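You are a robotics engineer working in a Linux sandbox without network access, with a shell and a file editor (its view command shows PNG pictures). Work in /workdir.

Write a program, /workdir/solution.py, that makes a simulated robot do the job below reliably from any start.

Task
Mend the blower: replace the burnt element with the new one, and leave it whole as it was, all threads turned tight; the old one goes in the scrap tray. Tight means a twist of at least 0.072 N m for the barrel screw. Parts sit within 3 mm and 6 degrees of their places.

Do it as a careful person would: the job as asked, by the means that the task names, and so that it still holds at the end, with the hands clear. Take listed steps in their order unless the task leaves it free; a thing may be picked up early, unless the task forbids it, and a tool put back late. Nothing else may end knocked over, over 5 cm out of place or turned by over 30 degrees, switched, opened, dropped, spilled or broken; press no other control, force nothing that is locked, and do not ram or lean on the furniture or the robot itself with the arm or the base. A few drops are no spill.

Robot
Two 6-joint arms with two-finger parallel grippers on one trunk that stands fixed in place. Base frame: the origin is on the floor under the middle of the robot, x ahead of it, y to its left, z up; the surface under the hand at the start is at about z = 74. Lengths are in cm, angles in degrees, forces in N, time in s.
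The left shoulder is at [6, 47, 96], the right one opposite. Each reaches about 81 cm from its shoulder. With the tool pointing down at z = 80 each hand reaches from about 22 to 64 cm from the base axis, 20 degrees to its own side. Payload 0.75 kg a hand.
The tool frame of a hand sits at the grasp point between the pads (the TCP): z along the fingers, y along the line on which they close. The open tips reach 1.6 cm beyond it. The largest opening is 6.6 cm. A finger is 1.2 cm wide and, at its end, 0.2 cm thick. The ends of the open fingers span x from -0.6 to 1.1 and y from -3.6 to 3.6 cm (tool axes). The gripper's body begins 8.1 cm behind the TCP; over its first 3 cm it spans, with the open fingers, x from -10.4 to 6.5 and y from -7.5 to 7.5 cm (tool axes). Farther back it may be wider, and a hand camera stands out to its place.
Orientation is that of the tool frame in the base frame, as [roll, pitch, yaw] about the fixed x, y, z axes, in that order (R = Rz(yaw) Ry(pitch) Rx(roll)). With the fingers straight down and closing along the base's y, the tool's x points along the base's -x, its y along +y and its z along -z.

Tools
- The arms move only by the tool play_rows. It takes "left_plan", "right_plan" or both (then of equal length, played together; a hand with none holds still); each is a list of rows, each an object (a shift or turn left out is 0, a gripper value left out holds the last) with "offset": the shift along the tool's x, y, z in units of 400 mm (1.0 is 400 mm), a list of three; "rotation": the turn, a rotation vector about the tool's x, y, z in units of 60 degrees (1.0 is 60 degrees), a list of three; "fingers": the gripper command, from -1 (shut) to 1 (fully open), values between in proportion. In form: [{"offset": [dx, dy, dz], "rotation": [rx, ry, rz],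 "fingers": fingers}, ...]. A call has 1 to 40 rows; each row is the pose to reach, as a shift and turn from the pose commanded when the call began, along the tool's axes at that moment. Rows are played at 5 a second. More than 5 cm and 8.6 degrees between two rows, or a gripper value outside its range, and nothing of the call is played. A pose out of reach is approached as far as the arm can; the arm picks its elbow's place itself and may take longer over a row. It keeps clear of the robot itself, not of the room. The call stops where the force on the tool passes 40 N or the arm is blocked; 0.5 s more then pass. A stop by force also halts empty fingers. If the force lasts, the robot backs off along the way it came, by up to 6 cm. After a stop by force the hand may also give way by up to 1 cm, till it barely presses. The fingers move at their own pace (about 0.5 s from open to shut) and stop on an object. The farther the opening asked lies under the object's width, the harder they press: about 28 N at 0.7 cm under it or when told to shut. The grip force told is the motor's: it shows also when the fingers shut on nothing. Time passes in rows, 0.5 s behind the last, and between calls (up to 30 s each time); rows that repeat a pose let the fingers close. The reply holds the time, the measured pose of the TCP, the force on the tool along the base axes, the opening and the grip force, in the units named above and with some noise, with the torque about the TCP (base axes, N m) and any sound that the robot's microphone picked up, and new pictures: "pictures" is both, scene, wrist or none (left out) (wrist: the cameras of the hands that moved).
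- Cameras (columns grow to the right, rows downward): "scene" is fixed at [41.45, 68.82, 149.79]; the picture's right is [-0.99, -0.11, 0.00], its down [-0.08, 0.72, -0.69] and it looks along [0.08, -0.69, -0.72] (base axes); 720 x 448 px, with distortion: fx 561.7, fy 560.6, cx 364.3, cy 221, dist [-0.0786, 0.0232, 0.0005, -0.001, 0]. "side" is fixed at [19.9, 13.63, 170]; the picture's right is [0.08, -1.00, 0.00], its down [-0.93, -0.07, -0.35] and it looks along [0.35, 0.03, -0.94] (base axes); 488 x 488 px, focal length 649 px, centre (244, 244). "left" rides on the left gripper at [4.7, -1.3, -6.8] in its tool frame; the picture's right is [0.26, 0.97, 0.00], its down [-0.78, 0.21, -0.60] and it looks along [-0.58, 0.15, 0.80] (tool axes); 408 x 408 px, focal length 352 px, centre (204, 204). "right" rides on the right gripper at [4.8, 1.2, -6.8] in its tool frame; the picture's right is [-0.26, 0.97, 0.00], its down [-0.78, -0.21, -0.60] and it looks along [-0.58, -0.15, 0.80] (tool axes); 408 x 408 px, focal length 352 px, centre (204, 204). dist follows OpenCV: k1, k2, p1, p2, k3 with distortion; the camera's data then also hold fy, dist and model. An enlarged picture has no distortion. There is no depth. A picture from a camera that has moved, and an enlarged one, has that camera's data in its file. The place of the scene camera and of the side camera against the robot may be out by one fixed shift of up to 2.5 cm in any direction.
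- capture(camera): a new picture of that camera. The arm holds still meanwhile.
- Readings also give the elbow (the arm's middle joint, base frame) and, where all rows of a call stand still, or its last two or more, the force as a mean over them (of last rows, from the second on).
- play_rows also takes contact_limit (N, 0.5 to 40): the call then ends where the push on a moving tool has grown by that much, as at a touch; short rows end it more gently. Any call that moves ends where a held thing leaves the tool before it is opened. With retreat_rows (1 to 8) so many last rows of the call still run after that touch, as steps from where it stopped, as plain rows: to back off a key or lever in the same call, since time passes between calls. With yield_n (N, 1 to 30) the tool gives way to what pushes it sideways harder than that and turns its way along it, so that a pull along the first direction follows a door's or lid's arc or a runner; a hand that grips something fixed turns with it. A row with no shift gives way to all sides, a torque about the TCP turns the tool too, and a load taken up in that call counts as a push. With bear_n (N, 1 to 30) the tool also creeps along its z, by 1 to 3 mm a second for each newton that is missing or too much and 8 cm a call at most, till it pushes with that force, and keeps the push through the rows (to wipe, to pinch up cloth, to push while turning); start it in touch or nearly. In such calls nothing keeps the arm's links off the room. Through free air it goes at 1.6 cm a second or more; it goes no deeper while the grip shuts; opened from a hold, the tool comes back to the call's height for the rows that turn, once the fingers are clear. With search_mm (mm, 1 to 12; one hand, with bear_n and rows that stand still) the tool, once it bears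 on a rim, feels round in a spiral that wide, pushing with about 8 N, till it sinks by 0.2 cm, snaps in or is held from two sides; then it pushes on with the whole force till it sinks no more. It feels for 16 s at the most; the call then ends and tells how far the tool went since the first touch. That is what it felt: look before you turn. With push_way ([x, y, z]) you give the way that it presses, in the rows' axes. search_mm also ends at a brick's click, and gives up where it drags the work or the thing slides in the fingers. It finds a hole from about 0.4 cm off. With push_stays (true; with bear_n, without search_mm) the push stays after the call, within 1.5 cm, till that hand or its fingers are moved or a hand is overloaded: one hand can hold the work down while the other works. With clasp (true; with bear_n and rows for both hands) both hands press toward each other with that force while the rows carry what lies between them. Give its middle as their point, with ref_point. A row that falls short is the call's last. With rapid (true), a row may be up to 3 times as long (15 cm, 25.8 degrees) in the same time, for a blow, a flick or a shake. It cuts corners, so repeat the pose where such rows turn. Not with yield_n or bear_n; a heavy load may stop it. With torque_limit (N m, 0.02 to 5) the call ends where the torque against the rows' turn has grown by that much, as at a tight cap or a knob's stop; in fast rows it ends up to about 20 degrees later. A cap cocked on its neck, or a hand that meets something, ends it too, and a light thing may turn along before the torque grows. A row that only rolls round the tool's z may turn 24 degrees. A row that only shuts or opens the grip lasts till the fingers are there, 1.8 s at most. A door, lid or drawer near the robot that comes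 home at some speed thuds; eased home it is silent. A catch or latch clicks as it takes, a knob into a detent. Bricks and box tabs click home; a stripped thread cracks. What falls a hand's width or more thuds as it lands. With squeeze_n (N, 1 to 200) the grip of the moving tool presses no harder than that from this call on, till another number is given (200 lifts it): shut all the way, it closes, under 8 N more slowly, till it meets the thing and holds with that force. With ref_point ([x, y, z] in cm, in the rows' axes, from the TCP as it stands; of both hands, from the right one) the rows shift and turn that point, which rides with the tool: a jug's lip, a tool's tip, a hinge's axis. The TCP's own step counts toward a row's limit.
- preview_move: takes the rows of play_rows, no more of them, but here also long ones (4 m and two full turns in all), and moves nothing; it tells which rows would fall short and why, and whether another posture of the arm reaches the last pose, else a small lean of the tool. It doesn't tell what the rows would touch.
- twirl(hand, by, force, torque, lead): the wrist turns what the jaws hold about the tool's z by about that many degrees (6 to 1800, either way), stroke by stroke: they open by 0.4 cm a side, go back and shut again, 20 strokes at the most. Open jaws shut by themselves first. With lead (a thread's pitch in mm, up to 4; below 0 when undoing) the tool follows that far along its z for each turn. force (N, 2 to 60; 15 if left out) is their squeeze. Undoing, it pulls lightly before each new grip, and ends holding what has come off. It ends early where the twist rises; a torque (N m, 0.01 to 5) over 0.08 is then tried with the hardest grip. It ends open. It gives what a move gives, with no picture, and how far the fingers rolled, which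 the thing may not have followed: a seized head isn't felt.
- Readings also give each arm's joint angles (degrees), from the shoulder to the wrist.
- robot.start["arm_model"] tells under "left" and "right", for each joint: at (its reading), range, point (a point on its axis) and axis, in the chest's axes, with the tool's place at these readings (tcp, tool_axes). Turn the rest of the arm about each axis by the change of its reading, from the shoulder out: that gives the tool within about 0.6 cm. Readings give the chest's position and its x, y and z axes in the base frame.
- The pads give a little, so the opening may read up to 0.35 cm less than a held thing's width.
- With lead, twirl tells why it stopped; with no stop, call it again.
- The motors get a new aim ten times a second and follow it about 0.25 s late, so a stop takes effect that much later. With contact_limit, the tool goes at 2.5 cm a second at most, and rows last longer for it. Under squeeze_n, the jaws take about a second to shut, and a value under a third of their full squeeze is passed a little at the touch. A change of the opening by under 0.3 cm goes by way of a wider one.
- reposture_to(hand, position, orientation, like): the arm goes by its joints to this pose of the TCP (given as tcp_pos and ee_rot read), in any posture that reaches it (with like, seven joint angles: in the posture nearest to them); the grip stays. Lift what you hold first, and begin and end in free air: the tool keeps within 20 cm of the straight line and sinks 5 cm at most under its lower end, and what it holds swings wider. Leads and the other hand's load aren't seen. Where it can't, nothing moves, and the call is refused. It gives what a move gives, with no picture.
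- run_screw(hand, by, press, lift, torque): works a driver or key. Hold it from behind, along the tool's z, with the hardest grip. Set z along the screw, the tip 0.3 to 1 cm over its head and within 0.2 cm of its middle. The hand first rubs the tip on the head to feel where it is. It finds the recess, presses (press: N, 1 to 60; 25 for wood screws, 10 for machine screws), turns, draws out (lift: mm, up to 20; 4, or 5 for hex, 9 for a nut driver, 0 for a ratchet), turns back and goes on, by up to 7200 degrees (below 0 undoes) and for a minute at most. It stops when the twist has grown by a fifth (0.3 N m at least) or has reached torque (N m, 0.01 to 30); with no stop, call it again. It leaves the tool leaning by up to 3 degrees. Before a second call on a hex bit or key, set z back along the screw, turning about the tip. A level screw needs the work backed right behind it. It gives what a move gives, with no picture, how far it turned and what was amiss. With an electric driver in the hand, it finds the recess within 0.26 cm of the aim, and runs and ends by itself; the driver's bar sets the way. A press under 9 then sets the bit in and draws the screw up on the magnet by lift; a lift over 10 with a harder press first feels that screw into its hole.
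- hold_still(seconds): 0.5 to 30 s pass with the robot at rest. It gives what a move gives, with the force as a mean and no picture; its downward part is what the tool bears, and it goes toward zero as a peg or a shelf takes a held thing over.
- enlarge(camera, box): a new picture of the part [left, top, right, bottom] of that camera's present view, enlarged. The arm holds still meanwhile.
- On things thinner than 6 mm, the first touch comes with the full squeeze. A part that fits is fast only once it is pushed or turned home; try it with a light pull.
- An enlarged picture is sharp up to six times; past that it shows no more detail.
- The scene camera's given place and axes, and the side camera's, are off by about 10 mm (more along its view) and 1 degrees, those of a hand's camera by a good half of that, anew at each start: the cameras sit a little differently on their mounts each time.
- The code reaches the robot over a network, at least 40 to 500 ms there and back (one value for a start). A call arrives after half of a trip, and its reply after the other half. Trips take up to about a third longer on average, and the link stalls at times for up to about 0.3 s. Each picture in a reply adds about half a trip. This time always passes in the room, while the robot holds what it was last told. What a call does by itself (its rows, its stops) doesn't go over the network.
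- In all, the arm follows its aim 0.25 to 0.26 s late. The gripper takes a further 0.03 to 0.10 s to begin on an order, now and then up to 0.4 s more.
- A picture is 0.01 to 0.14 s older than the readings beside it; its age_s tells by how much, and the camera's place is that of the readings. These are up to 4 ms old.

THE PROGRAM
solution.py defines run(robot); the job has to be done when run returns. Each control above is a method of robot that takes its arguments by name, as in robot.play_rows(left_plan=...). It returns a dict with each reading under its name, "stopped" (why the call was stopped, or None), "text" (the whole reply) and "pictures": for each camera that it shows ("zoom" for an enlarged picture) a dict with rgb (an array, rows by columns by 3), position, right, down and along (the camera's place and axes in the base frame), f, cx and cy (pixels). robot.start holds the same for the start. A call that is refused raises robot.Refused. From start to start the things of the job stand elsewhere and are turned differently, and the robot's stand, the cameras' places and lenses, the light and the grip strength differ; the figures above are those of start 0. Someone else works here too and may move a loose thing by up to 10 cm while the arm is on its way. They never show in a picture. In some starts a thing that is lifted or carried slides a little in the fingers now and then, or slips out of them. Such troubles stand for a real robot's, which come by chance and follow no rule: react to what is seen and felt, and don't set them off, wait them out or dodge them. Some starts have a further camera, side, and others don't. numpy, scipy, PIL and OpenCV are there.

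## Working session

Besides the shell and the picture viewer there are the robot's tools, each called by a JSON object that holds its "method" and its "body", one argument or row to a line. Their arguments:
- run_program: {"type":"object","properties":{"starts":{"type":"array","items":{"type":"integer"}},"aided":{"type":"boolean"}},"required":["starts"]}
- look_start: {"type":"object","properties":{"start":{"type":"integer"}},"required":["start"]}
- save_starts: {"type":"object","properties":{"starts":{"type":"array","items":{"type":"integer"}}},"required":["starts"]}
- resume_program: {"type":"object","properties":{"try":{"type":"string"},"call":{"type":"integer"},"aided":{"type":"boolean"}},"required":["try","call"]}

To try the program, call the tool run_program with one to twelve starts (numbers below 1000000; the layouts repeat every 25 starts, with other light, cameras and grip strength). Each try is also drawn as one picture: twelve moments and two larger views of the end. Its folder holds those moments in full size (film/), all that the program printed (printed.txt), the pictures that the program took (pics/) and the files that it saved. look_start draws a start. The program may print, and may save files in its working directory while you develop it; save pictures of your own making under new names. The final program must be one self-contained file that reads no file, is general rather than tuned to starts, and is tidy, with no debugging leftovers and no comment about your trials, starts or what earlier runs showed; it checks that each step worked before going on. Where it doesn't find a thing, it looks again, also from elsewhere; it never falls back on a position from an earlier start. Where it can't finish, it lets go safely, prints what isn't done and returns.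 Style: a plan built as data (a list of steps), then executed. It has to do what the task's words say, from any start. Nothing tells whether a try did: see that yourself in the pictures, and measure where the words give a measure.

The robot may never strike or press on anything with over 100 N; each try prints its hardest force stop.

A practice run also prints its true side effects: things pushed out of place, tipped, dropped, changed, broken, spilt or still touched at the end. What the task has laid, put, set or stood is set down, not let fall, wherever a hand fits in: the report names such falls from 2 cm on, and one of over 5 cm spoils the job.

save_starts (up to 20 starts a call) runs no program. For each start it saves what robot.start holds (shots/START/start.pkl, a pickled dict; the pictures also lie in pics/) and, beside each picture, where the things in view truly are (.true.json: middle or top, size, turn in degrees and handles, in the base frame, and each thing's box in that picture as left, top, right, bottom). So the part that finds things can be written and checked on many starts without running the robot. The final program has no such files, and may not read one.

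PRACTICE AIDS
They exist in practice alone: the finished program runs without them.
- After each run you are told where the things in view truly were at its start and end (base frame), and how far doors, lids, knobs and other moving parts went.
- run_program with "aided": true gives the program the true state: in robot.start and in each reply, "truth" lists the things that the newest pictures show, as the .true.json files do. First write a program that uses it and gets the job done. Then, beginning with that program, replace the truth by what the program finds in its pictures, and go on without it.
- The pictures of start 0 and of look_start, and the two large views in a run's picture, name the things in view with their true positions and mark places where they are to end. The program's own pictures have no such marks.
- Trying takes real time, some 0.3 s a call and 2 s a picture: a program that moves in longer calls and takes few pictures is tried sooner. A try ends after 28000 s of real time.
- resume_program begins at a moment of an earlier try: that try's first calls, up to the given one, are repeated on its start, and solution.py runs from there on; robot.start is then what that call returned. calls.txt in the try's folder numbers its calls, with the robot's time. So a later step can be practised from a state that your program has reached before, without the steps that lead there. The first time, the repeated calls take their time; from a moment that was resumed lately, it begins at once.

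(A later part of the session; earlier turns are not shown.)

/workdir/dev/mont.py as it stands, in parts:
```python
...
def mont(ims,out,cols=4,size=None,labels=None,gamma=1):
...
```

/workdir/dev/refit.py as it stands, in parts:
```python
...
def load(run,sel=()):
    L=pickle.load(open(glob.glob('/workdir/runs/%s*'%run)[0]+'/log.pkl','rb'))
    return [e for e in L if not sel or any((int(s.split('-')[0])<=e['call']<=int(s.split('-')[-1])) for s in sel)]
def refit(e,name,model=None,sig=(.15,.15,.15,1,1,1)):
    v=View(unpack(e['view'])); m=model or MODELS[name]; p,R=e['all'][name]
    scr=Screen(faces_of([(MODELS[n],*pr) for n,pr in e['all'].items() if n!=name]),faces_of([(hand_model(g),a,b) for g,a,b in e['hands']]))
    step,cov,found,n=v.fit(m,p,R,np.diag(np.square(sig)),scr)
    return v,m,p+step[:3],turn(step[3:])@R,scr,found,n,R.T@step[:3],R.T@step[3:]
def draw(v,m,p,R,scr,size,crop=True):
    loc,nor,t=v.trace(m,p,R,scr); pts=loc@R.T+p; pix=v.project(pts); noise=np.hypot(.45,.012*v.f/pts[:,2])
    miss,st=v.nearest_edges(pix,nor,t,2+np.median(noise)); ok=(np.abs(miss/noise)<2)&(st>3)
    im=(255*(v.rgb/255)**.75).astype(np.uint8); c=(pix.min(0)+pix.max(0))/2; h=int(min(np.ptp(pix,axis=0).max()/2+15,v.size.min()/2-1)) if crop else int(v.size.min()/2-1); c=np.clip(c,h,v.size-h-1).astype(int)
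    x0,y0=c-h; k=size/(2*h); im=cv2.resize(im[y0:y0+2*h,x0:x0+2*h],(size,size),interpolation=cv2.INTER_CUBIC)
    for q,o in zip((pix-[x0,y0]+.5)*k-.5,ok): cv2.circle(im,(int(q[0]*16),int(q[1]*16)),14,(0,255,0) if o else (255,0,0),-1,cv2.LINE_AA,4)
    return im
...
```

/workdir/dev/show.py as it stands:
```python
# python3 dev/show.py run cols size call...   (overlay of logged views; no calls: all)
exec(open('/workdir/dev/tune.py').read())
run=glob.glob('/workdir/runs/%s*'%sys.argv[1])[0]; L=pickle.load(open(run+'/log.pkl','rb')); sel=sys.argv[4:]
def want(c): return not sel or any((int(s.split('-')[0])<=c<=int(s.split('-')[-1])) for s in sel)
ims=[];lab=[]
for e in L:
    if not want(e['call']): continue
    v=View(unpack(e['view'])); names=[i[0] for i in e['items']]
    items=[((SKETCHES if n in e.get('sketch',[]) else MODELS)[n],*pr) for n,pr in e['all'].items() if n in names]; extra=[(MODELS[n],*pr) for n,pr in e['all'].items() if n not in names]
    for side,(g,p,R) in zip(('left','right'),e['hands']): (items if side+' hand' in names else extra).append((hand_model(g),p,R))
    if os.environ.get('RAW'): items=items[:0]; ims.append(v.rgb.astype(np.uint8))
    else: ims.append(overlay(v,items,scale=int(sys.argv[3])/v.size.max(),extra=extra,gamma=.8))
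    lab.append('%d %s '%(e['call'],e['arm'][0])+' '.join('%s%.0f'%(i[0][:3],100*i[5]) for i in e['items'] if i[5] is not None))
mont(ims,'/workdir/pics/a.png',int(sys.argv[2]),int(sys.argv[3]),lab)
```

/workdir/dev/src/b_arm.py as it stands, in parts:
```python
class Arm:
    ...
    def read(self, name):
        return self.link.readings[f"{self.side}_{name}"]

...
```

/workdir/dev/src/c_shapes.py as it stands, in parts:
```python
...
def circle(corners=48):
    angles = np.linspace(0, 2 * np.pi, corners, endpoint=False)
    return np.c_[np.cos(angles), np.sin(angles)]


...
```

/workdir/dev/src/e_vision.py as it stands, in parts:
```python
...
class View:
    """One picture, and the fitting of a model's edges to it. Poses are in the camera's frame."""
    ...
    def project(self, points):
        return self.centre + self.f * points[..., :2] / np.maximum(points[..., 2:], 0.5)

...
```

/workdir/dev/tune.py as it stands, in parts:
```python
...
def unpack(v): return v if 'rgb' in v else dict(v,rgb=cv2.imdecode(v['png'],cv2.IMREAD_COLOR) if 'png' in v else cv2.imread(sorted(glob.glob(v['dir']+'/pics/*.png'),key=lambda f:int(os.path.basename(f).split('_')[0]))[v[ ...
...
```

```bash
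cd /workdir; for s in 1 2 3 4 8; do echo "== $s"; sed -n '/^STEP 3/,/^STEP 6/p' runs/068_start$s/printed.txt | grep -E "stroke |Setback|shut|STEP [345]" | sed -e 's/False//; s/stroke//; s/   */ /g; s/\[84[^]]*\]$//' | cut -c1-125; done
```

```text
== 1
STEP 3 undo 0 call 102 t 133.3 real 144
 shut 122 right driver gap [2.57] h 10.95 off [0. 0.01 0.55] axis [-1. 0. 0.]
 shut 140 left driver gap [2.23] h 12.86 off [ 0.01 0.04 -0. ] axis [ 0. -0. -1.]
 set [-0.03 -0.01 0.01] 170 n 12 0 -1 h 0.62 tip [-0.04 -0.09 12.85] M (-0.02, 135, [0.1, 0.23, 0.62]) 
 set [-0.02 0.04 -0.02] 198 n 28 0 -1 h 0.66 tip [-0.07 -0.06 12.89] M (0.03, 134, [0.18, 0.24, 0.66]) 
 set [ 0.06 -0.02 0.3 ] 209 n 11 0 -1 h 0.70 tip [-0.07 -0.04 12.9 ] M (0.01, 135, [0.07, 0.49, 0.7]) 
Setback in 'undo 0': the driver's tip does not show over the screw
STEP 3 undo 0 call 219 t 268.9 real 284
 set [ 0.06 -0.07 0.13] 244 n 16 0 -1 h 0.82 tip [-0.27 -0. 12.97] M (-0.02, 135, [0.2, 0.06, 0.82]) 
 set [ 0.01 -0.06 0.15] 255 n 11 0 -1 h 0.90 tip [-0.19 0. 12.98] M (-0.04, 135, [0.08, 0.31, 0.9]) 
 set [-0.09 0.02 0.09] 265 n 10 0 -1 h 0.96 tip [-0.19 0.03 12.99] M (-0.03, 135, [0.04, 0.28, 0.96]) 
 set [-0.12 -0.01 0.06] 274 n 9 0 -1 h 1.01 tip [-0.18 0.04 12.99] M (0.0, 135, [0.02, 0.24, 1.01]) 
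 set [ 0.13 -0.03 0.31] 283 n 9 0 -1 h 1.02 tip [-0.18 0.04 13. ] M (-0.03, 134, [0.04, 0.28, 1.02]) 
 set [-0.06 -0.03 0.02] 294 n 11 0 -1 h 1.10 tip [-0.16 0.06 13. ] M (0.03, 135, [0.01, 0.2, 1.1]) 
 set [-0.09 0.01 0.11] 309 n 15 0 -1 h 1.12 tip [-0.09 0.05 13.01] M (-0.04, 135, [0.04, 0.28, 1.12]) 
 set [ 0.01 -0.07 -0.01] 319 n 10 0 -1 h 1.13 tip [-0.06 0.06 13.02] M (0.02, 135, [0.08, 0.2, 1.13]) 
 set [ 0. -0.02 0. ] 331 n 12 0 -1 h 1.13 tip [-0.05 0.07 13.02] M (-0.01, 135, [0.05, 0.21, 1.13]) 
 set [-0.02 -0.04 -0. ] 338 n 7 0 -1 h 1.13 tip [-0.05 0.06 13.03] M (-0.03, 135, [0.1, 0.2, 1.13]) 
STEP 4 undo 1 call 339 t 411.2 real 481
 set [ 0.16 -0.1 0.16] 366 n 10 1 -1 h 0.60 tip [-0.01 0.03 13.1 ] M (0.0, 135, [0.06, 0.15, 0.6]) 
 set [-0.01 -0.06 -0.02] 383 n 17 1 -1 h 0.66 tip [-0.02 0.04 13.11] M (-0.01, 135, [0.04, 0.13, 0.66]) 
 set [-0.04 -0.05 0.06] 415 n 32 1 -1 h 0.71 tip [-0.03 0.03 13.13] M (-0.07, 135, [0.08, 0.17, 0.71]) 
 set [-0.03 -0.02 0.06] 429 n 14 1 -1 h 0.75 tip [-0.05 0.04 13.14] M (-0.03, 134, [0.02, 0.17, 0.75]) 
 set [-0.06 -0.01 0.07] 441 n 12 1 -1 h 0.82 tip [-0.06 0.03 13.14] M (-0.01, 135, [0.06, 0.17, 0.82]) 
 set [ 0.02 -0.05 0.08] 463 n 22 1 -1 h 0.89 tip [-0.07 0.03 13.15] M (-0.02, 134, [0.09, 0.13, 0.89]) 
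 set [-0.08 -0.06 0.04] 486 n 23 1 -1 h 0.92 tip [-0.12 0.04 13.15] M (0.01, 135, [0.05, 0.2, 0.92]) 
 set [-0.04 -0.01 0.02] 494 n 8 1 -1 h 0.99 tip [-0.12 0.04 13.15] M (0.01, 134, [0.06, 0.17, 0.99]) 
 set [-0.02 -0.08 0.23] 516 n 22 1 -1 h 0.99 tip [-0.12 0.03 13.15] M (-0.02, 135, [0.1, 0.16, 0.99]) 
 set [-0.07 -0.05 0.02] 533 n 17 1 -1 h 1.00 tip [-0.08 0.04 13.15] M (-0.01, 135, [0.11, 0.2, 1.0]) 
STEP 5 put_back driver call 534 t 615.8 real 717
 shut 550 right driver gap [2.51] h 10.77 off [-0. -0.02 0.33] axis [-1. 0.01 -0.01]
== 2
STEP 3 undo 0 call 108 t 166.7 real 157
 shut 123 right driver gap [2.56] h 10.89 off [-0. 0.02 0.43] axis [-1. -0.01 -0. ]
 shut 147 left driver gap [2.25] h 12.90 off [-0.25 0.05 -0. ] axis [ 0. -0. -1.]
 set [ 0.04 -0.03 0.12] 179 n 13 0 -1 h 0.68 tip [-0.27 0.01 12.79] M (-0.02, 134, [-0.04, 0.02, 0.68]) 
 set [ 0.07 -0.04 0.12] 189 n 10 0 -1 h 0.87 tip [-0.28 -0.02 12.81] M (-0.07, 135, [0.06, 0.4, 0.87]) 
 set [ 0.02 -0.01 0.21] 221 n 32 0 -1 h 0.95 tip [ 0.03 0. 12.81] M (-0.04, 134, [0.08, 0.06, 0.95]) 
 set [-0.05 -0.13 -0.05] 228 n 7 0 -1 h 0.84 tip [ 0.04 0.01 12.82] M (-0.02, 134, [0.6, -0.6, 0.84]) 
 set [0.05 0.01 0.52] 257 n 29 0 -1 h 1.40 tip [ 0.03 0. 12.87] M (0.01, 136, [0.17, 0.04, 1.4]) 
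 set [ 0.07 -0.06 0.55] 266 n 9 0 -1 h 1.43 tip [ 0.02 -0. 12.88] M (-0.04, 134, [0.08, 0.02, 1.43]) 
 set [-0. -0.03 0.03] 274 n 8 0 -1 h 1.51 tip [ 0. -0.01 12.9 ] M (-0.01, 135, [0.08, 0.08, 1.51]) 
 set [-0.04 0.03 0.07] 284 n 10 0 -1 h 1.56 tip [-0.03 -0.04 12.91] M (-0.04, 135, [0.12, 0.12, 1.56]) 
 set [-0.02 0.05 0.03] 292 n 8 0 -1 h 1.57 tip [-0.06 -0.05 12.92] M (0.0, 134, [0.12, 0.1, 1.57]) 
 set [ 0.05 -0.18 0.01] 305 n 13 0 -1 h 1.47 tip [-0.08 -0.06 12.93] M (0.04, 135, [0.59, -0.31, 1.47]) 
 set [ 0.01 -0.05 0.12] 321 n 16 0 -1 h 1.56 tip [-0.06 -0.08 12.94] M (-0.07, 135, [0.19, 0.17, 1.56]) 
 set [ 0.01 -0.09 0.12] 337 n 16 0 -1 h 1.57 tip [-0.11 -0.1 12.95] M (0.0, 134, [0.34, 0.28, 1.57]) 
 set [-0.05 0.06 -0.04] 354 n 17 0 -1 h 1.27 tip [-0.13 -0.11 12.96] M (0.01, 135, [0.12, -0.08, 1.27]) 
 set [ 0.11 0.12 -0.02] 361 n 7 0 -1 h 1.23 tip [-0.15 -0.11 12.98] M (0.0, 135, [0.13, -0.07, 1.23]) 
 set [-0.06 -0. -0.01] 380 n 19 0 -1 h 1.21 tip [-0.3 -0.07 13. ] M (0.0, 135, [0.02, 0.09, 1.21]) 
STEP 4 undo 1 call 381 t 544.6 real 589
 set [ 0.03 -0.06 0.08] 408 n 17 1 -1 h 0.63 tip [-0.51 -0.05 13.13] M (0.01, 134, [0.09, 0.6, 0.63]) 
 set [ 0.21 -0.12 -0.14] 429 n 21 1 -1 h 0.48 tip [-0.45 -0.04 13.17] M (0.0, 134, [0.73, 0.54, 0.48]) 
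 set [ 0.01 -0.02 0.21] 455 n 26 1 -1 h 0.63 tip [-0.39 -0.04 13.21] M (0.0, 135, [0.08, 0.43, 0.63]) 
 set [ 0.07 -0.08 0.42] 464 n 9 1 -1 h 0.65 tip [-0.3 0.01 13.22] M (0.02, 135, [0.05, 0.38, 0.65]) 
 set [-0.07 -0.09 0.09] 483 n 19 1 -1 h 0.75 tip [-0.04 -0.01 13.22] M (0.02, 135, [0.06, 0.09, 0.75]) 
 set [-0.01 -0.03 0.07] 491 n 8 1 -1 h 0.81 tip [-0.03 -0.01 13.22] M (0.02, 135, [0.05, 0.08, 0.81]) 
 set [-0.04 -0.06 0.06] 506 n 15 1 -1 h 0.86 tip [-0.03 -0.02 13.23] M (0.0, 135, [0.06, 0.1, 0.86]) 
 set [-0.02 -0.08 0.04] 518 n 12 1 -1 h 0.91 tip [-0.04 -0.03 13.24] M (-0.01, 135, [0.09, 0.09, 0.91]) 
 set [-0.05 -0.06 0.05] 536 n 18 1 -1 h 0.93 tip [-0.05 -0.03 13.24] M (0.02, 135, [0.05, 0.12, 0.93]) 
 set [-0.03 -0.05 0.05] 559 n 23 1 -1 h 0.97 tip [-0.05 -0.03 13.25] M (0.0, 135, [0.1, 0.1, 0.97]) 
STEP 5 put_back driver call 560 t 783.1 real 844
 shut 573 right driver gap [2.54] h 11.00 off [0. 0.01 0.36] axis [-1. -0. 0.]
== 3
STEP 3 undo 0 call 106 t 169.2 real 155
 shut 118 right driver gap [2.56] h 10.89 off [0. 0.05 0.45] axis [-1. -0. 0.]
 shut 141 left driver gap [2.24] h 12.86 off [-0.12 0.08 0. ] axis [-0.01 -0. -1. ]
 set [ 0.01 -0.05 -0.09] 167 n 12 0 -1 h 0.54 tip [-0.2 0.06 12.93] M (-0.05, 134, [0.03, 0.08, 0.54]) 
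 set [ 0.03 -0.11 0.02] 183 n 16 0 -1 h 0.60 tip [-0.19 0.03 12.92] M (-0.06, 135, [0.02, 0.07, 0.6]) 
 set [-0.03 -0.09 0.05] 201 n 18 0 -1 h 0.65 tip [-0.22 -0.02 12.92] M (-0.04, 134, [0.05, 0.13, 0.65]) 
 set [-0.03 -0.08 0.06] 216 n 15 0 -1 h 0.72 tip [-0.26 -0.03 12.92] M (-0.05, 135, [0.05, 0.14, 0.72]) 
 set [-0.1 -0.12 0.1 ] 227 n 11 0 -1 h 0.79 tip [-0.33 -0.03 12.91] M (-0.01, 135, [0.05, 0.18, 0.79]) 
 set [-0.08 -0.11 0.11] 247 n 20 0 -1 h 0.88 tip [-0.33 -0.03 12.91] M (-0.01, 135, [0.01, 0.2, 0.88]) 
 set [-0.1 -0.14 0.06] 260 n 13 0 -1 h 0.94 tip [-0.34 -0.05 12.9 ] M (-0.03, 134, [0.11, 0.26, 0.94]) 
 set [ 0. -0.08 0.22] 293 n 33 0 -1 h 0.99 tip [-0.34 0.01 12.89] M (-0.01, 134, [0.03, 0.25, 0.99]) 
 set [-0.07 -0.14 0.05] 302 n 9 0 -1 h 1.04 tip [-0.31 0. 12.89] M (-0.03, 134, [0.11, 0.15, 1.04]) 
 320 n 18 0 -1 True h 1.07 tip [-0.33 0. 12.88] M (-0.03, -30, [0.29, -0.33, 1.07]) 
 337 n 17 0 -1 True h 1.10 tip [-0.28 0.03 12.88] M (-0.06, -19, [0.16, -0.52, 1.1]) 
STEP 4 undo 1 call 338 t 479.8 real 477
 set [ 0.03 -0.08 -0.01] 369 n 18 1 -1 h 0.61 tip [-0.15 -0.01 12.97] M (-0.03, 134, [0.1, 0.03, 0.61]) 
 set [ 0.03 -0.12 -0.04] 379 n 10 1 -1 h 0.64 tip [-0.15 -0.02 12.98] M (-0.04, 134, [0.08, 0.06, 0.64]) 
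 set [ 0.01 -0.06 0.15] 394 n 15 1 -1 h 0.71 tip [-0.15 -0.03 12.97] M (0.0, 135, [0.13, 0.09, 0.71]) 
 set [ 0.01 -0.08 0.1 ] 411 n 17 1 -1 h 0.80 tip [-0.1 -0.03 12.97] M (0.01, 135, [0.1, 0.03, 0.8]) 
 set [ 0.05 -0.09 0.09] 421 n 10 1 -1 h 0.86 tip [-0.12 -0.02 12.96] M (-0.02, 135, [0.14, -0.03, 0.86]) 
 set [ 0.02 -0.09 0.11] 437 n 16 1 -1 h 0.92 tip [-0.17 -0.01 12.96] M (-0.01, 135, [0.11, 0.05, 0.92]) 
 set [ 0.03 -0.11 0.2 ] 449 n 12 1 -1 h 1.00 tip [-0.15 -0.01 12.95] M (-0.02, 134, [0.11, 0.05, 1.0]) 
 set [ 0.02 -0.08 0.07] 471 n 22 1 -1 h 1.06 tip [-0.1 -0.02 12.94] M (-0.04, 135, [0.1, 0.03, 1.06]) 
 set [ 0.04 -0.1 0.08] 485 n 14 1 -1 h 1.09 tip [-0.09 -0.01 12.94] M (0.02, 135, [0.12, 0.02, 1.09]) 
 set [ 0.01 -0.07 0.13] 497 n 12 1 -1 h 1.10 tip [-0.06 -0.02 12.93] M (-0.01, 135, [0.18, -0.01, 1.1]) 
STEP 5 put_back driver call 498 t 693.9 real 683
Setback in 'put back driver': the right camera does not show the driver
STEP 5 put_back driver call 509 t 719.1 real 704
 shut 529 right driver gap [2.56] h 10.70 off [-0. -0.07 0.36] axis [-1. 0. -0.]
== 4
STEP 3 undo 0 call 114 t 153.6 real 156
 shut 128 right driver gap [2.56] h 10.86 off [ 0. -0.03 0.48] axis [-1. 0. 0.]
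 shut 152 left driver gap [2.23] h 12.95 off [-0.12 -0.05 0. ] axis [ 0. -0. -1.]
 set [-0.07 -0.03 -0.17] 188 n 21 0 -1 h 0.45 tip [-0.16 0. 13.08] M (0.0, 134, [0.0, 0.13, 0.45]) 
 set [ 0.11 -0.08 -0.04] 197 n 9 0 -1 h 0.49 tip [-0.24 -0.02 13.1 ] M (0.0, 135, [0.19, 0.26, 0.49]) 
 set [-0.06 -0.02 0.03] 214 n 17 0 -1 h 0.54 tip [-0.17 0.05 13.11] M (-0.05, 134, [0.07, 0.14, 0.54]) 
 set [-0.06 -0.02 0.14] 224 n 10 0 -1 h 0.59 tip [-0.16 0.04 13.12] M (-0.03, 135, [0.06, 0.17, 0.59]) 
 set [-0.07 -0.08 0.06] 237 n 13 0 -1 h 0.65 tip [-0.22 0.02 13.13] M (0.02, 135, [0.08, 0.27, 0.65]) 
 set [-0.14 -0.04 0.06] 261 n 24 0 -1 h 0.70 tip [-0.19 0.02 13.15] M (-0.03, 134, [0.12, 0.25, 0.7]) 
 set [-0.05 -0.05 0.2 ] 272 n 11 0 -1 h 0.72 tip [-0.21 0.04 13.15] M (0.03, 135, [0.13, 0.3, 0.72]) 
 set [-0.11 -0.06 0. ] 301 n 29 0 -1 h 0.77 tip [-0.18 0.04 13.17] M (0.01, 135, [0.12, 0.22, 0.77]) 
 set [ 0. -0.06 0.02] 317 n 16 0 -1 h 0.82 tip [-0.22 -0.01 13.18] M (-0.01, 134, [0.17, 0.25, 0.82]) 
 set [-0.08 0.01 0.04] 338 n 21 0 -1 h 0.81 tip [-0.21 0.03 13.19] M (-0.02, 135, [0.13, 0.21, 0.81]) 
 356 n 18 0 -1 h 0.82 tip [-0.16 0.01 13.19] M (-0.05, 82, [0.51, 0.24, 0.82]) 
STEP 4 undo 1 call 357 t 443.1 real 485
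Setback in 'undo 1': the driver's tip does not show
STEP 4 undo 1 call 365 t 454.6 real 497
 set [ 0.03 0.17 -0.18] 387 n 13 1 -1 h 0.36 tip [ 0.08 -0.03 13.27] M (0.02, 135, [0.08, 0.11, 0.36]) 
 set [ 0.07 -0.01 0.09] 405 n 18 1 -1 h 0.25 tip [-0. -0.04 13.27] M (0.04, 136, [0.13, 0.08, 0.25]) 
 set [-0.05 -0.04 0. ] 418 n 13 1 -1 h 0.33 tip [-0.05 -0.01 13.27] M (0.01, 135, [0.07, 0.06, 0.33]) 
 set [-0.02 -0.05 0.08] 441 n 23 1 -1 h 0.38 tip [-0.11 -0. 13.28] M (-0.02, 134, [0.08, 0.08, 0.38]) 
 set [-0.07 -0.04 0.03] 459 n 18 1 -1 h 0.42 tip [-0.17 -0.01 13.28] M (-0.02, 135, [0.07, 0.17, 0.42]) 
 set [ 0.13 -0.08 0.32] 469 n 10 1 -1 h 0.46 tip [-0.19 -0.01 13.28] M (0.02, 135, [0.09, 0.16, 0.46]) 
 set [-0.16 -0.03 0.04] 483 n 14 1 -1 h 0.53 tip [-0.19 -0. 13.29] M (0.01, 135, [0.05, 0.22, 0.53]) 
 set [-0.07 -0.06 0.08] 502 n 19 1 -1 h 0.59 tip [-0.12 0. 13.28] M (-0.02, 134, [0.14, 0.14, 0.59]) 
 set [-0.05 -0.07 0.08] 531 n 29 1 -1 h 0.66 tip [-0.16 0. 13.28] M (0.0, 134, [0.06, 0.09, 0.66]) 
 set [-0.13 -0.04 0.07] 540 n 9 1 -1 h 0.71 tip [-0.2 -0.01 13.29] M (0.0, 135, [0.17, 0.11, 0.71]) 
 set [-0.11 0.04 0.03] 550 n 10 1 -1 h 0.71 tip [-0.18 -0. 13.28] M (0.0, 135, [0.13, 0.15, 0.71]) 
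STEP 5 put_back driver call 551 t 672.4 real 729
 shut 569 right driver gap [2.57] h 11.03 off [0. 0.08 0.41] axis [-1. 0. 0.]
== 8
STEP 3 undo 0 call 116 t 211.8 real 187
 shut 134 right driver gap [2.61] h 10.94 off [-0. 0.04 0.6 ] axis [-1. -0. -0.]
Setback in 'undo 0': the left camera does not show the driver
STEP 3 undo 0 call 157 t 279.5 real 239
 shut 178 left driver gap [2.25] h 13.12 off [-0.02 -0.15 -0. ] axis [ 0. 0.01 -1. ]
 set [-0.01 0.09 0.1 ] 205 n 10 0 -1 h 0.66 tip [-0.05 0.16 13.13] M (-0.04, 135, [-0.0, 0.31, 0.66]) 
 set [0.04 0.11 0.04] 222 n 17 0 -1 h 0.75 tip [-0.08 0.14 13.12] M (-0.02, 136, [0.06, 0.32, 0.75]) 
 set [-0.04 0.07 0.13] 241 n 19 0 -1 h 0.85 tip [-0.1 0.11 13.12] M (0.01, 135, [0.05, 0.28, 0.85]) 
 set [ 0.15 -0.02 0.57] 290 n 49 0 -1 h 1.06 tip [-0.12 0.03 13.16] M (0.01, 135, [0.19, 0.36, 1.06]) 
 set [-0.03 -0.06 0.47] 306 n 16 0 -1 h 1.08 tip [-0.1 0.08 13.17] M (-0.02, 135, [0.19, 0.34, 1.08]) 
 set [0.02 0.1 0.02] 316 n 10 0 -1 h 1.17 tip [-0.09 0.11 13.17] M (-0.01, 135, [0.03, 0.29, 1.17]) 
 set [0.07 0.12 0.09] 333 n 17 0 -1 h 1.22 tip [-0.1 0.07 13.18] M (-0.01, 135, [0.09, 0.33, 1.22]) 
 set [0.05 0.1 0.04] 342 n 9 0 -1 h 1.25 tip [-0.11 0.05 13.18] M (0.02, 135, [0.13, 0.36, 1.25]) 
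 set [0.01 0.13 0.04] 379 n 37 0 -1 h 1.27 tip [-0.1 0.05 13.18] M (0.01, 135, [0.14, 0.25, 1.27]) 
 set [0.09 0.03 0. ] 388 n 9 0 -1 h 1.28 tip [-0.11 0.05 13.18] M (0.01, 135, [0.13, 0.22, 1.28]) 
STEP 4 undo 1 call 389 t 627.5 real 603
 set [0.01 0.09 0.05] 445 n 42 1 -1 h 0.71 tip [-0.17 0.05 13.32] M (0.02, 136, [0.16, 0.32, 0.71]) 
 set [0.08 0.06 0.01] 462 n 17 1 -1 h 0.75 tip [-0.14 0.05 13.32] M (0.03, 135, [0.21, 0.35, 0.75]) 
 set [0.03 0.09 0.06] 493 n 31 1 -1 h 0.80 tip [-0.12 0.08 13.3 ] M (-0.03, 136, [0.12, 0.33, 0.8]) 
 set [0.05 0.09 0.09] 504 n 11 1 -1 h 0.88 tip [-0.13 0.07 13.3 ] M (-0.03, 135, [0.21, 0.27, 0.88]) 
 set [ 0.02 -0.09 0.27] 533 n 29 1 -1 h 0.90 tip [-0.24 0.06 13.29] M (-0.01, 136, [0.2, 0.4, 0.9]) 
Setback in 'undo 1': the driver's tip does not show over the screw
STEP 4 undo 1 call 547 t 855.3 real 816
 set [0.07 0.02 0.17] 583 n 18 1 -1 h 0.92 tip [ 0.25 0.08 13.37] M (0.0, 135, [0.18, 0.06, 0.92]) 
 set [ 0.16 -0.05 0.41] 627 n 44 1 -1 h 0.97 tip [-0.02 0.07 13.37] M (0.0, 136, [0.22, 0.25, 0.97]) 
 set [-0.01 0.11 0.02] 637 n 10 1 -1 h 1.01 tip [-0.07 0.12 13.37] M (0.0, 136, [0.12, 0.29, 1.01]) 
 set [0.03 0.04 0.22] 656 n 19 1 -1 h 1.09 tip [-0.08 0.09 13.37] M (-0.03, 135, [0.15, 0.24, 1.09]) 
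 set [-0.07 0.15 0.06] 669 n 13 1 -1 h 1.06 tip [-0.1 0.08 13.38] M (0.02, 135, [0.17, 0.31, 1.06]) 
 set [0.01 0.04 0. ] 685 n 16 1 -1 h 1.06 tip [-0.08 0.09 13.38] M (-0.01, 135, [0.11, 0.26, 1.06]) 
 set [-0.04 0.06 -0.02] 717 n 32 1 -1 h 1.07 tip [-0.09 0.08 13.39] M (-0.01, 136, [0.19, 0.26, 1.07]) 
 set [ 0.1 -0.06 0.26] 724 n 7 1 -1 h 1.03 tip [-0.11 0.08 13.4 ] M (-0.02, 134, [0.14, 0.29, 1.03]) 
 set [-0.05 0.1 0.08] 747 n 23 1 -1 h 1.08 tip [-0.02 0.07 13.39] M (-0.01, 136, [0.19, 0.34, 1.08]) 
 set [ 0.11 -0.02 0.27] 769 n 22 1 -1 h 1.11 tip [ 0. 0.07 13.39] M (0.01, 135, [0.17, 0.27, 1.11]) 
 set [ 0.03 -0.04 0.2 ] 783 n 14 1 -1 h 1.12 tip [-0. 0.08 13.39] M (-0.01, 136, [0.18, 0.21, 1.12]) 
STEP 5 put_back driver call 784 t 1199.0 real 1185
 shut 802 right driver gap [2.55] h 10.75 off [ 0. -0.05 0.39] axis [-1. -0.01 0. ]
```

```bash
cd /workdir; for f in $(grep -l -E "run_screw|twirl" runs/*/calls.txt); do d=$(dirname $f); echo "== $d $(grep -c run_screw $f) $(grep -c twirl $f)"; grep -E "TEXT|turned|recess" $d/printed.txt | cut -c1-330 | head -4; done | head -70
```

```text
== runs/019_start0 3 0
   TEXT ['turned: 0.0', 'stopped: the bit has slid off the head']
{'stopped': 'the bit has slid off the head', 'time': 164.4, 'turned': 0.0, 'pictures': {}}
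   TEXT ['turned: 0.0', 'stopped: the bit has slid off the head']
{'stopped': 'the bit has slid off the head', 'time': 186.7, 'turned': 0.0, 'pictures': {}}
== runs/037_start0 3 0
   TEXT ['turned: -202.0', 'stopped: the bit has left its recess']
   TEXT ['turned: -47.0', 'stopped: the bit has left its recess']
   TEXT ['turned: 0.0', 'stopped: the bit has found no recess']
```

```bash
cd /workdir; python3 dev/show.py 068_start13 4 330 158-200 276-310 392-409
```

```text
(no output)
```

View /workdir/pics/a.png

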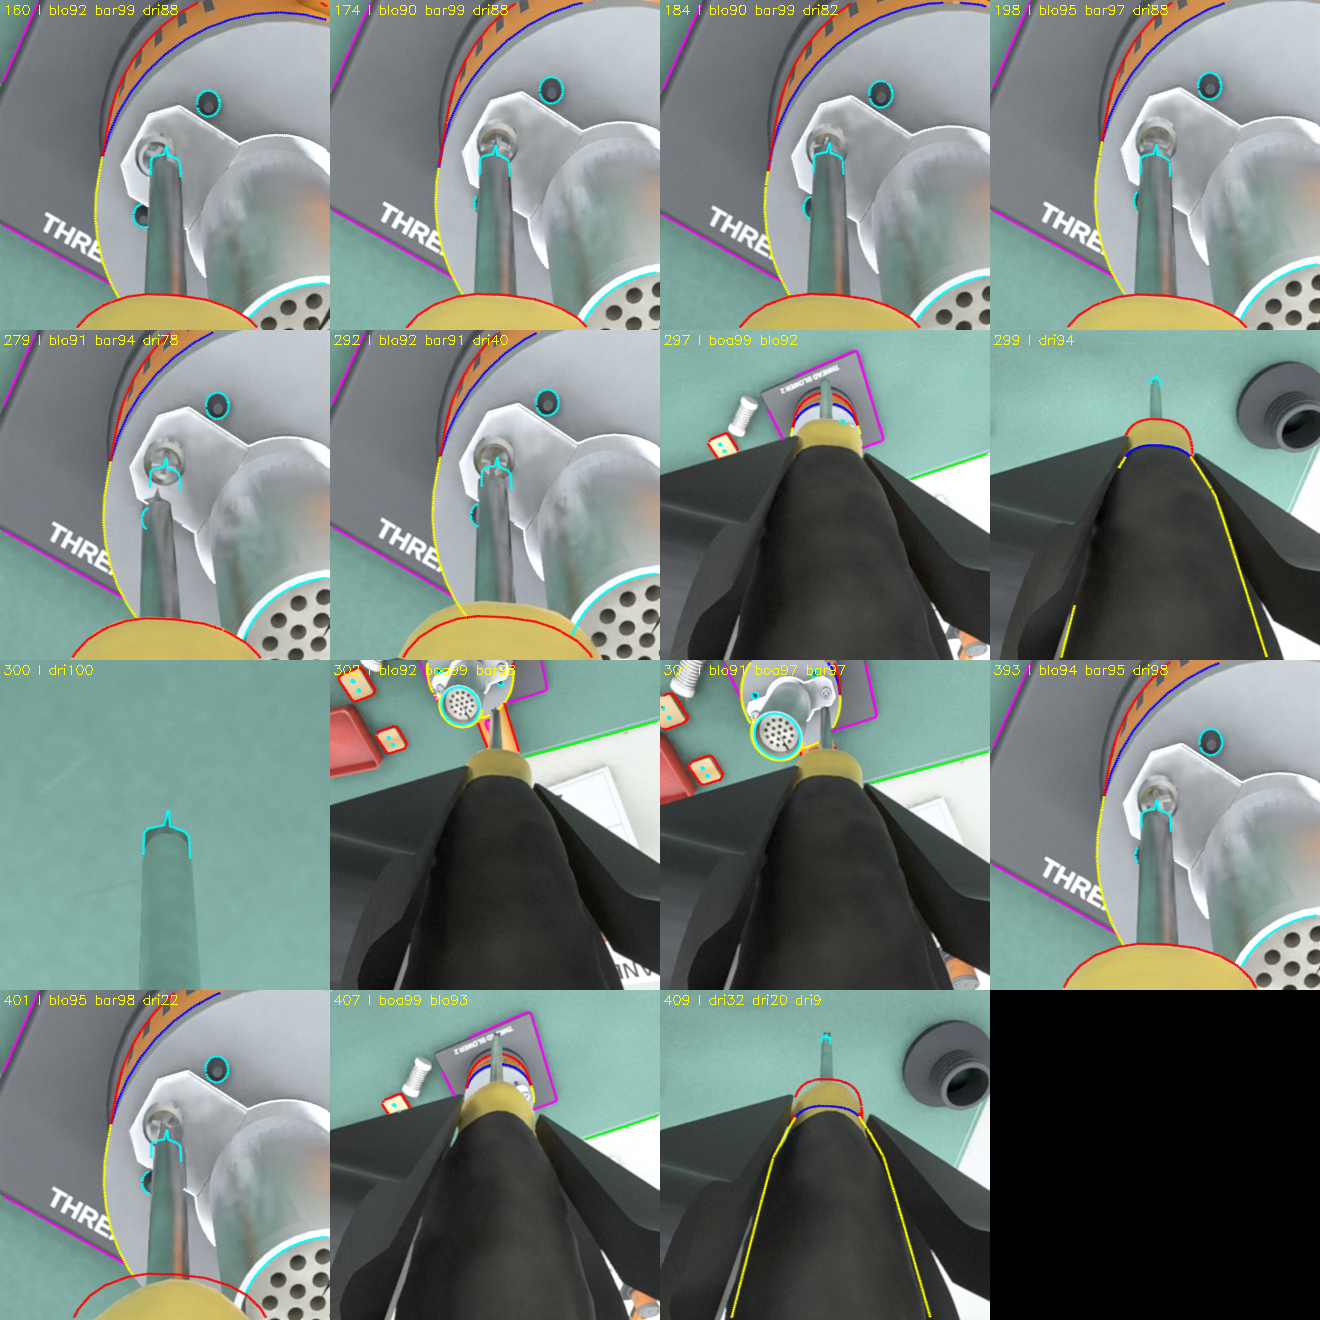

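```bash
cd /workdir; cat > dev/tips.py <<'EOF'
import sys
_a=sys.argv; sys.argv=['x']; __name__='m'
exec(open('/workdir/dev/refit.py').read()); sys.argv=_a
def tipshots(runs):
    out=[]
    for run in runs:
        for e in pickle.load(open(glob.glob('/workdir/runs/%s'%run)[0]+'/log.pkl','rb')):
            it=[i for i in e['items'] if i[0]=='driver']
            if it and e['view']['f']>600 and e['arm']=='left': e['run']=run.split('start')[1]; e['prior']=it[0][1:3]; out.append(e)
    return out
def crop(v,p,half=1.1,size=165):
    c=v.project(p); h=v.f*half/p[2]; k=size/(2*h); M=np.array([[k,0,size/2-k*c[0]],[0,k,size*.42-k*c[1]]])
    return cv2.warpAffine(v.rgb.astype(np.uint8),M,(size,size),flags=cv2.INTER_CUBIC),M
def mark(im,M,pix,col,r=8):
    for q in pix@M[:,:2].T+M[:,2]: cv2.circle(im,(int(q[0]*16),int(q[1]*16)),r,col,-1,cv2.LINE_AA,4)
RUNS=['068_start%d'%s for s in (1,2,3,4,5,8,13)]
EOF
cat > dev/q3.py <<'EOF'
exec(open('/workdir/dev/tips.py').read())
S=tipshots(RUNS); print(len(S)); ims=[];lab=[]
for e in S[::4][:64]:
    v=View(unpack(e['view'])); p,R=e['all']['driver']; im,M=crop(v,p); mark(im,M,v.project(p)[None],(255,0,0),24); ims.append(im); lab.append('%s %d'%(e['run'],e['call']))
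mont(ims,'/workdir/pics/a.png',8,165,lab)
EOF
python3 dev/q3.py
```

```text
204
```

View /workdir/pics/a.png

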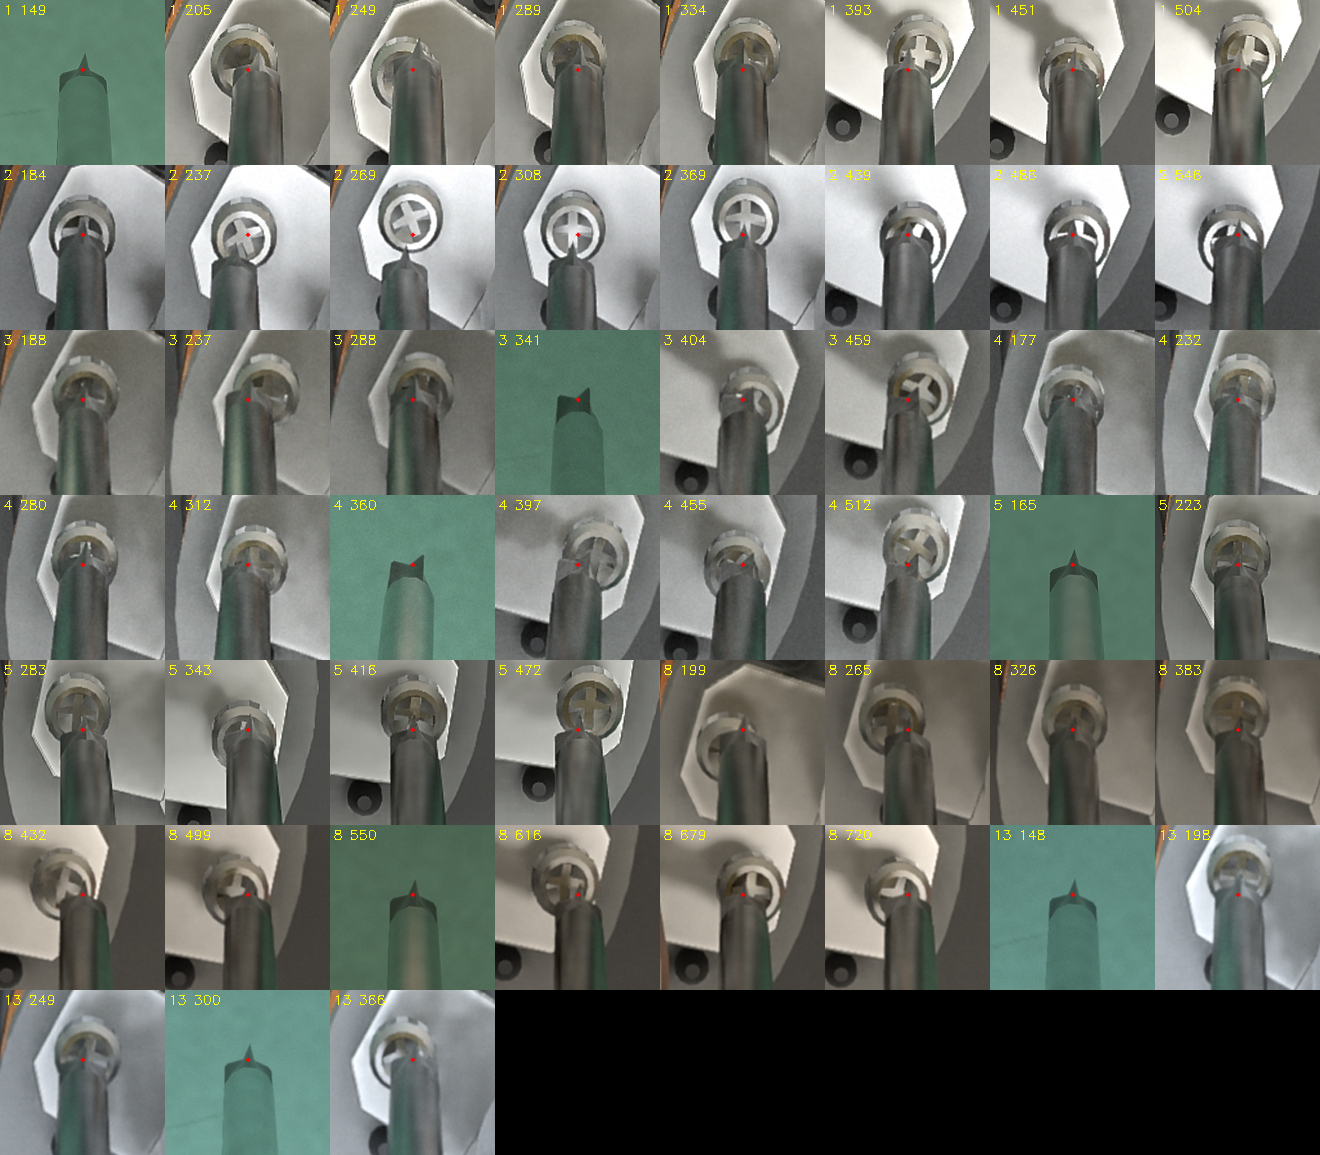

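```bash
cd /workdir; cat > dev/fails.py <<'EOF'
# python3 dev/fails.py cols size run:name:calls ... ; refits (tight prior) with green/red
import sys
_a=sys.argv; sys.argv=['x']; __name__='m'
exec(open('/workdir/dev/refit.py').read()); sys.argv=_a
ims=[];lab=[]; cols,size=map(int,_a[1:3]); sg=float(os.environ.get('SIG',.15))
for spec in _a[3:]:
    run,name,calls=spec.split(':')
    for e in load(run,calls.split(',')):
        if name not in [i[0] for i in e['items']]: continue
        v,m,p,R,scr,f,n,d,r=refit(e,name,SKETCHES[name] if name in e.get('sketch',[]) else None,sig=(sg,)*3+(sg*7,)*3)
        f0=[i[5] for i in e['items'] if i[0]==name][-1]; print(run,e['call'],f0,'%.2f'%f,n,d,r)
        if n>=15: ims.append(draw(v,m,p,R,scr,size,not os.environ.get('FULL'))); lab.append('%s %d %s %.2f>%.2f'%(run[9:],e['call'],e['arm'][0],f0 or 0,f))
mont(ims,'/workdir/pics/a.png',cols,size,lab)
EOF
sed -i "s#glob.glob('/workdir/runs/%s\*'%run)\[0\]#(glob.glob('/workdir/runs/'+run)+glob.glob('/workdir/runs/%s*'%run))[0]#" dev/refit.py
sed -i "s#run=glob.glob('/workdir/runs/%s\*'%sys.argv\[1\])\[0\]#run=(glob.glob('/workdir/runs/'+sys.argv[1])+glob.glob('/workdir/runs/%s*'%sys.argv[1]))[0]#" dev/show.py
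grep -E "at (scrap|put_back|undo)" runs/068_start{1,3,8}/printed.txt | cut -c1-150
python3 dev/fails.py 4 330 "068_start1:new element:723-727,740-741" "068_start3:new element:668-669" "068_start5:new element:675-676" "068_start4:new element:763-764" "068_start8:new element:1011-1012"; cp pics/a.png pics/b.png
FULL=1 python3 dev/fails.py 4 330 "068_start1:burnt element:655-690" "068_start8:burnt element:920-945" "068_start8:driver:140-153" "068_start3:driver:499-505"
```

```text
runs/068_start1/printed.txt:   at undo:226 > stroke:69 > stroke:214 > set_bit:80 > set_bit:195 call 214
runs/068_start1/printed.txt:   at scrap:88 > fetch:319 > hand_over:281 > close_in:50 > look:277 call 658
runs/068_start1/printed.txt:   at scrap:88 > fetch:319 > hand_over:281 > close_in:50 > look:277 call 675
runs/068_start3/printed.txt:   at put_back:148 > fetch:319 > hand_over:281 > close_in:50 > look:277 call 504
runs/068_start8/printed.txt:   at undo:223 > bring_bit:177 > fetch:319 > hand_over:281 > close_in:53 > look:277 call 154
runs/068_start8/printed.txt:   at undo:226 > stroke:69 > stroke:214 > set_bit:80 > set_bit:195 call 542
runs/068_start8/printed.txt:   at scrap:88 > fetch:319 > hand_over:281 > close_in:50 > look:277 call 923
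runs/068_start8/printed.txt:   at scrap:88 > fetch:319 > hand_over:281 > close_in:50 > look:277 call 938
runs/068_start8/printed.txt:   at scrap:88 > fetch:319 > hand_over:281 > close_in:50 > look:277 call 951
runs/068_start8/printed.txt:   at scrap:88 > fetch:319 > hand_over:281 > close_in:50 > look:277 call 963
068_start1 724 0.5871559633027523 0.62 108 [-0.12 -0.03 -0.02] [ 0.03 -0.5  -0.01]
068_start1 725 0.5510204081632653 0.56 245 [-0.06 -0.01 -0.02] [ 0.02 -0.1  -0.12]
068_start1 727 0.4642857142857143 0.48 112 [ 0.03 -0.01  0.  ] [-0.01  0.43  0.02]
068_start1 741 0.5357142857142857 0.53 114 [ 0.04 -0.01  0.  ] [ 0.01 -0.06  0.01]
068_start3 669 0.21428571428571427 0.35 103 [ 0.07 -0.21  0.12] [0.06 0.48 0.  ]
068_start5 676 0.45454545454545453 0.48 109 [-0.04 -0.01 -0.01] [-0.93  0.23  0.01]
068_start4 764 0.5089285714285714 0.35 110 [0.04 0.14 0.08] [0.17 0.2  0.01]
068_start8 1012 0.29245283018867924 0.36 107 [ 0.05  0.23 -0.06] [-0.12  0.04 -0.  ]
068_start1 658 0.46308724832214765 0.75 158 [ 0.02  0.03 -0.35] [ 0.09 -0.08  0.18]
068_start1 668 0.9642857142857143 0.94 114 [-0.01  0.    0.02] [-0.08 -0.12 -0.04]
068_start1 670 0.6615384615384615 0.86 127 [ 0.02  0.02 -0.11] [-0.27 -0.36  0.2 ]
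068_start1 675 0.5384615384615384 0.77 154 [ 0.02  0.03 -0.16] [ 0.13 -0.34 -0.04]
068_start1 685 0.9583333333333334 0.94 119 [-0.01  0.    0.05] [-0.2  -0.35 -0.06]
068_start1 687 0.7109375 0.86 125 [-0.   -0.02 -0.06] [-0.16 -0.95 -0.13]
068_start8 923 0.543046357615894 0.79 155 [-0.13 -0.11  0.01] [1.24 1.05 0.46]
068_start8 933 0.9166666666666666 0.93 123 [ 0.01 -0.   -0.04] [0.24 0.27 0.03]
068_start8 936 0.6341463414634146 0.80 123 [-0.06 -0.07 -0.01] [ 1.29  1.48 -0.12]
068_start8 938 0.5099337748344371 0.73 153 [-0.14 -0.11 -0.01] [1.71 1.08 0.25]
068_start8 142 0.8115501519756839 0.81 329 [ 0. -0. -0.] [-0.01 -0.01 -0.06]
068_start8 144 0.896969696969697 0.89 167 [-0.02  0.04 -0.01] [0.12 0.04 0.18]
068_start8 148 0.8397790055248618 0.84 362 [-0.01 -0.02 -0.01] [-0.08  0.03 -0.07]
068_start8 149 0.7638888888888888 0.77 214 [-0.05 -0.02 -0.01] [-0.07  0.38 -0.29]
068_start3 502 0.9375 0.95 112 [-0.01  0.   -0.05] [-0.09 -0.03  0.06]
068_start3 504 0.5180722891566265 0.86 83 [-0.07 -0.12 -0.13] [-0.21 -0.69 -0.09]
```

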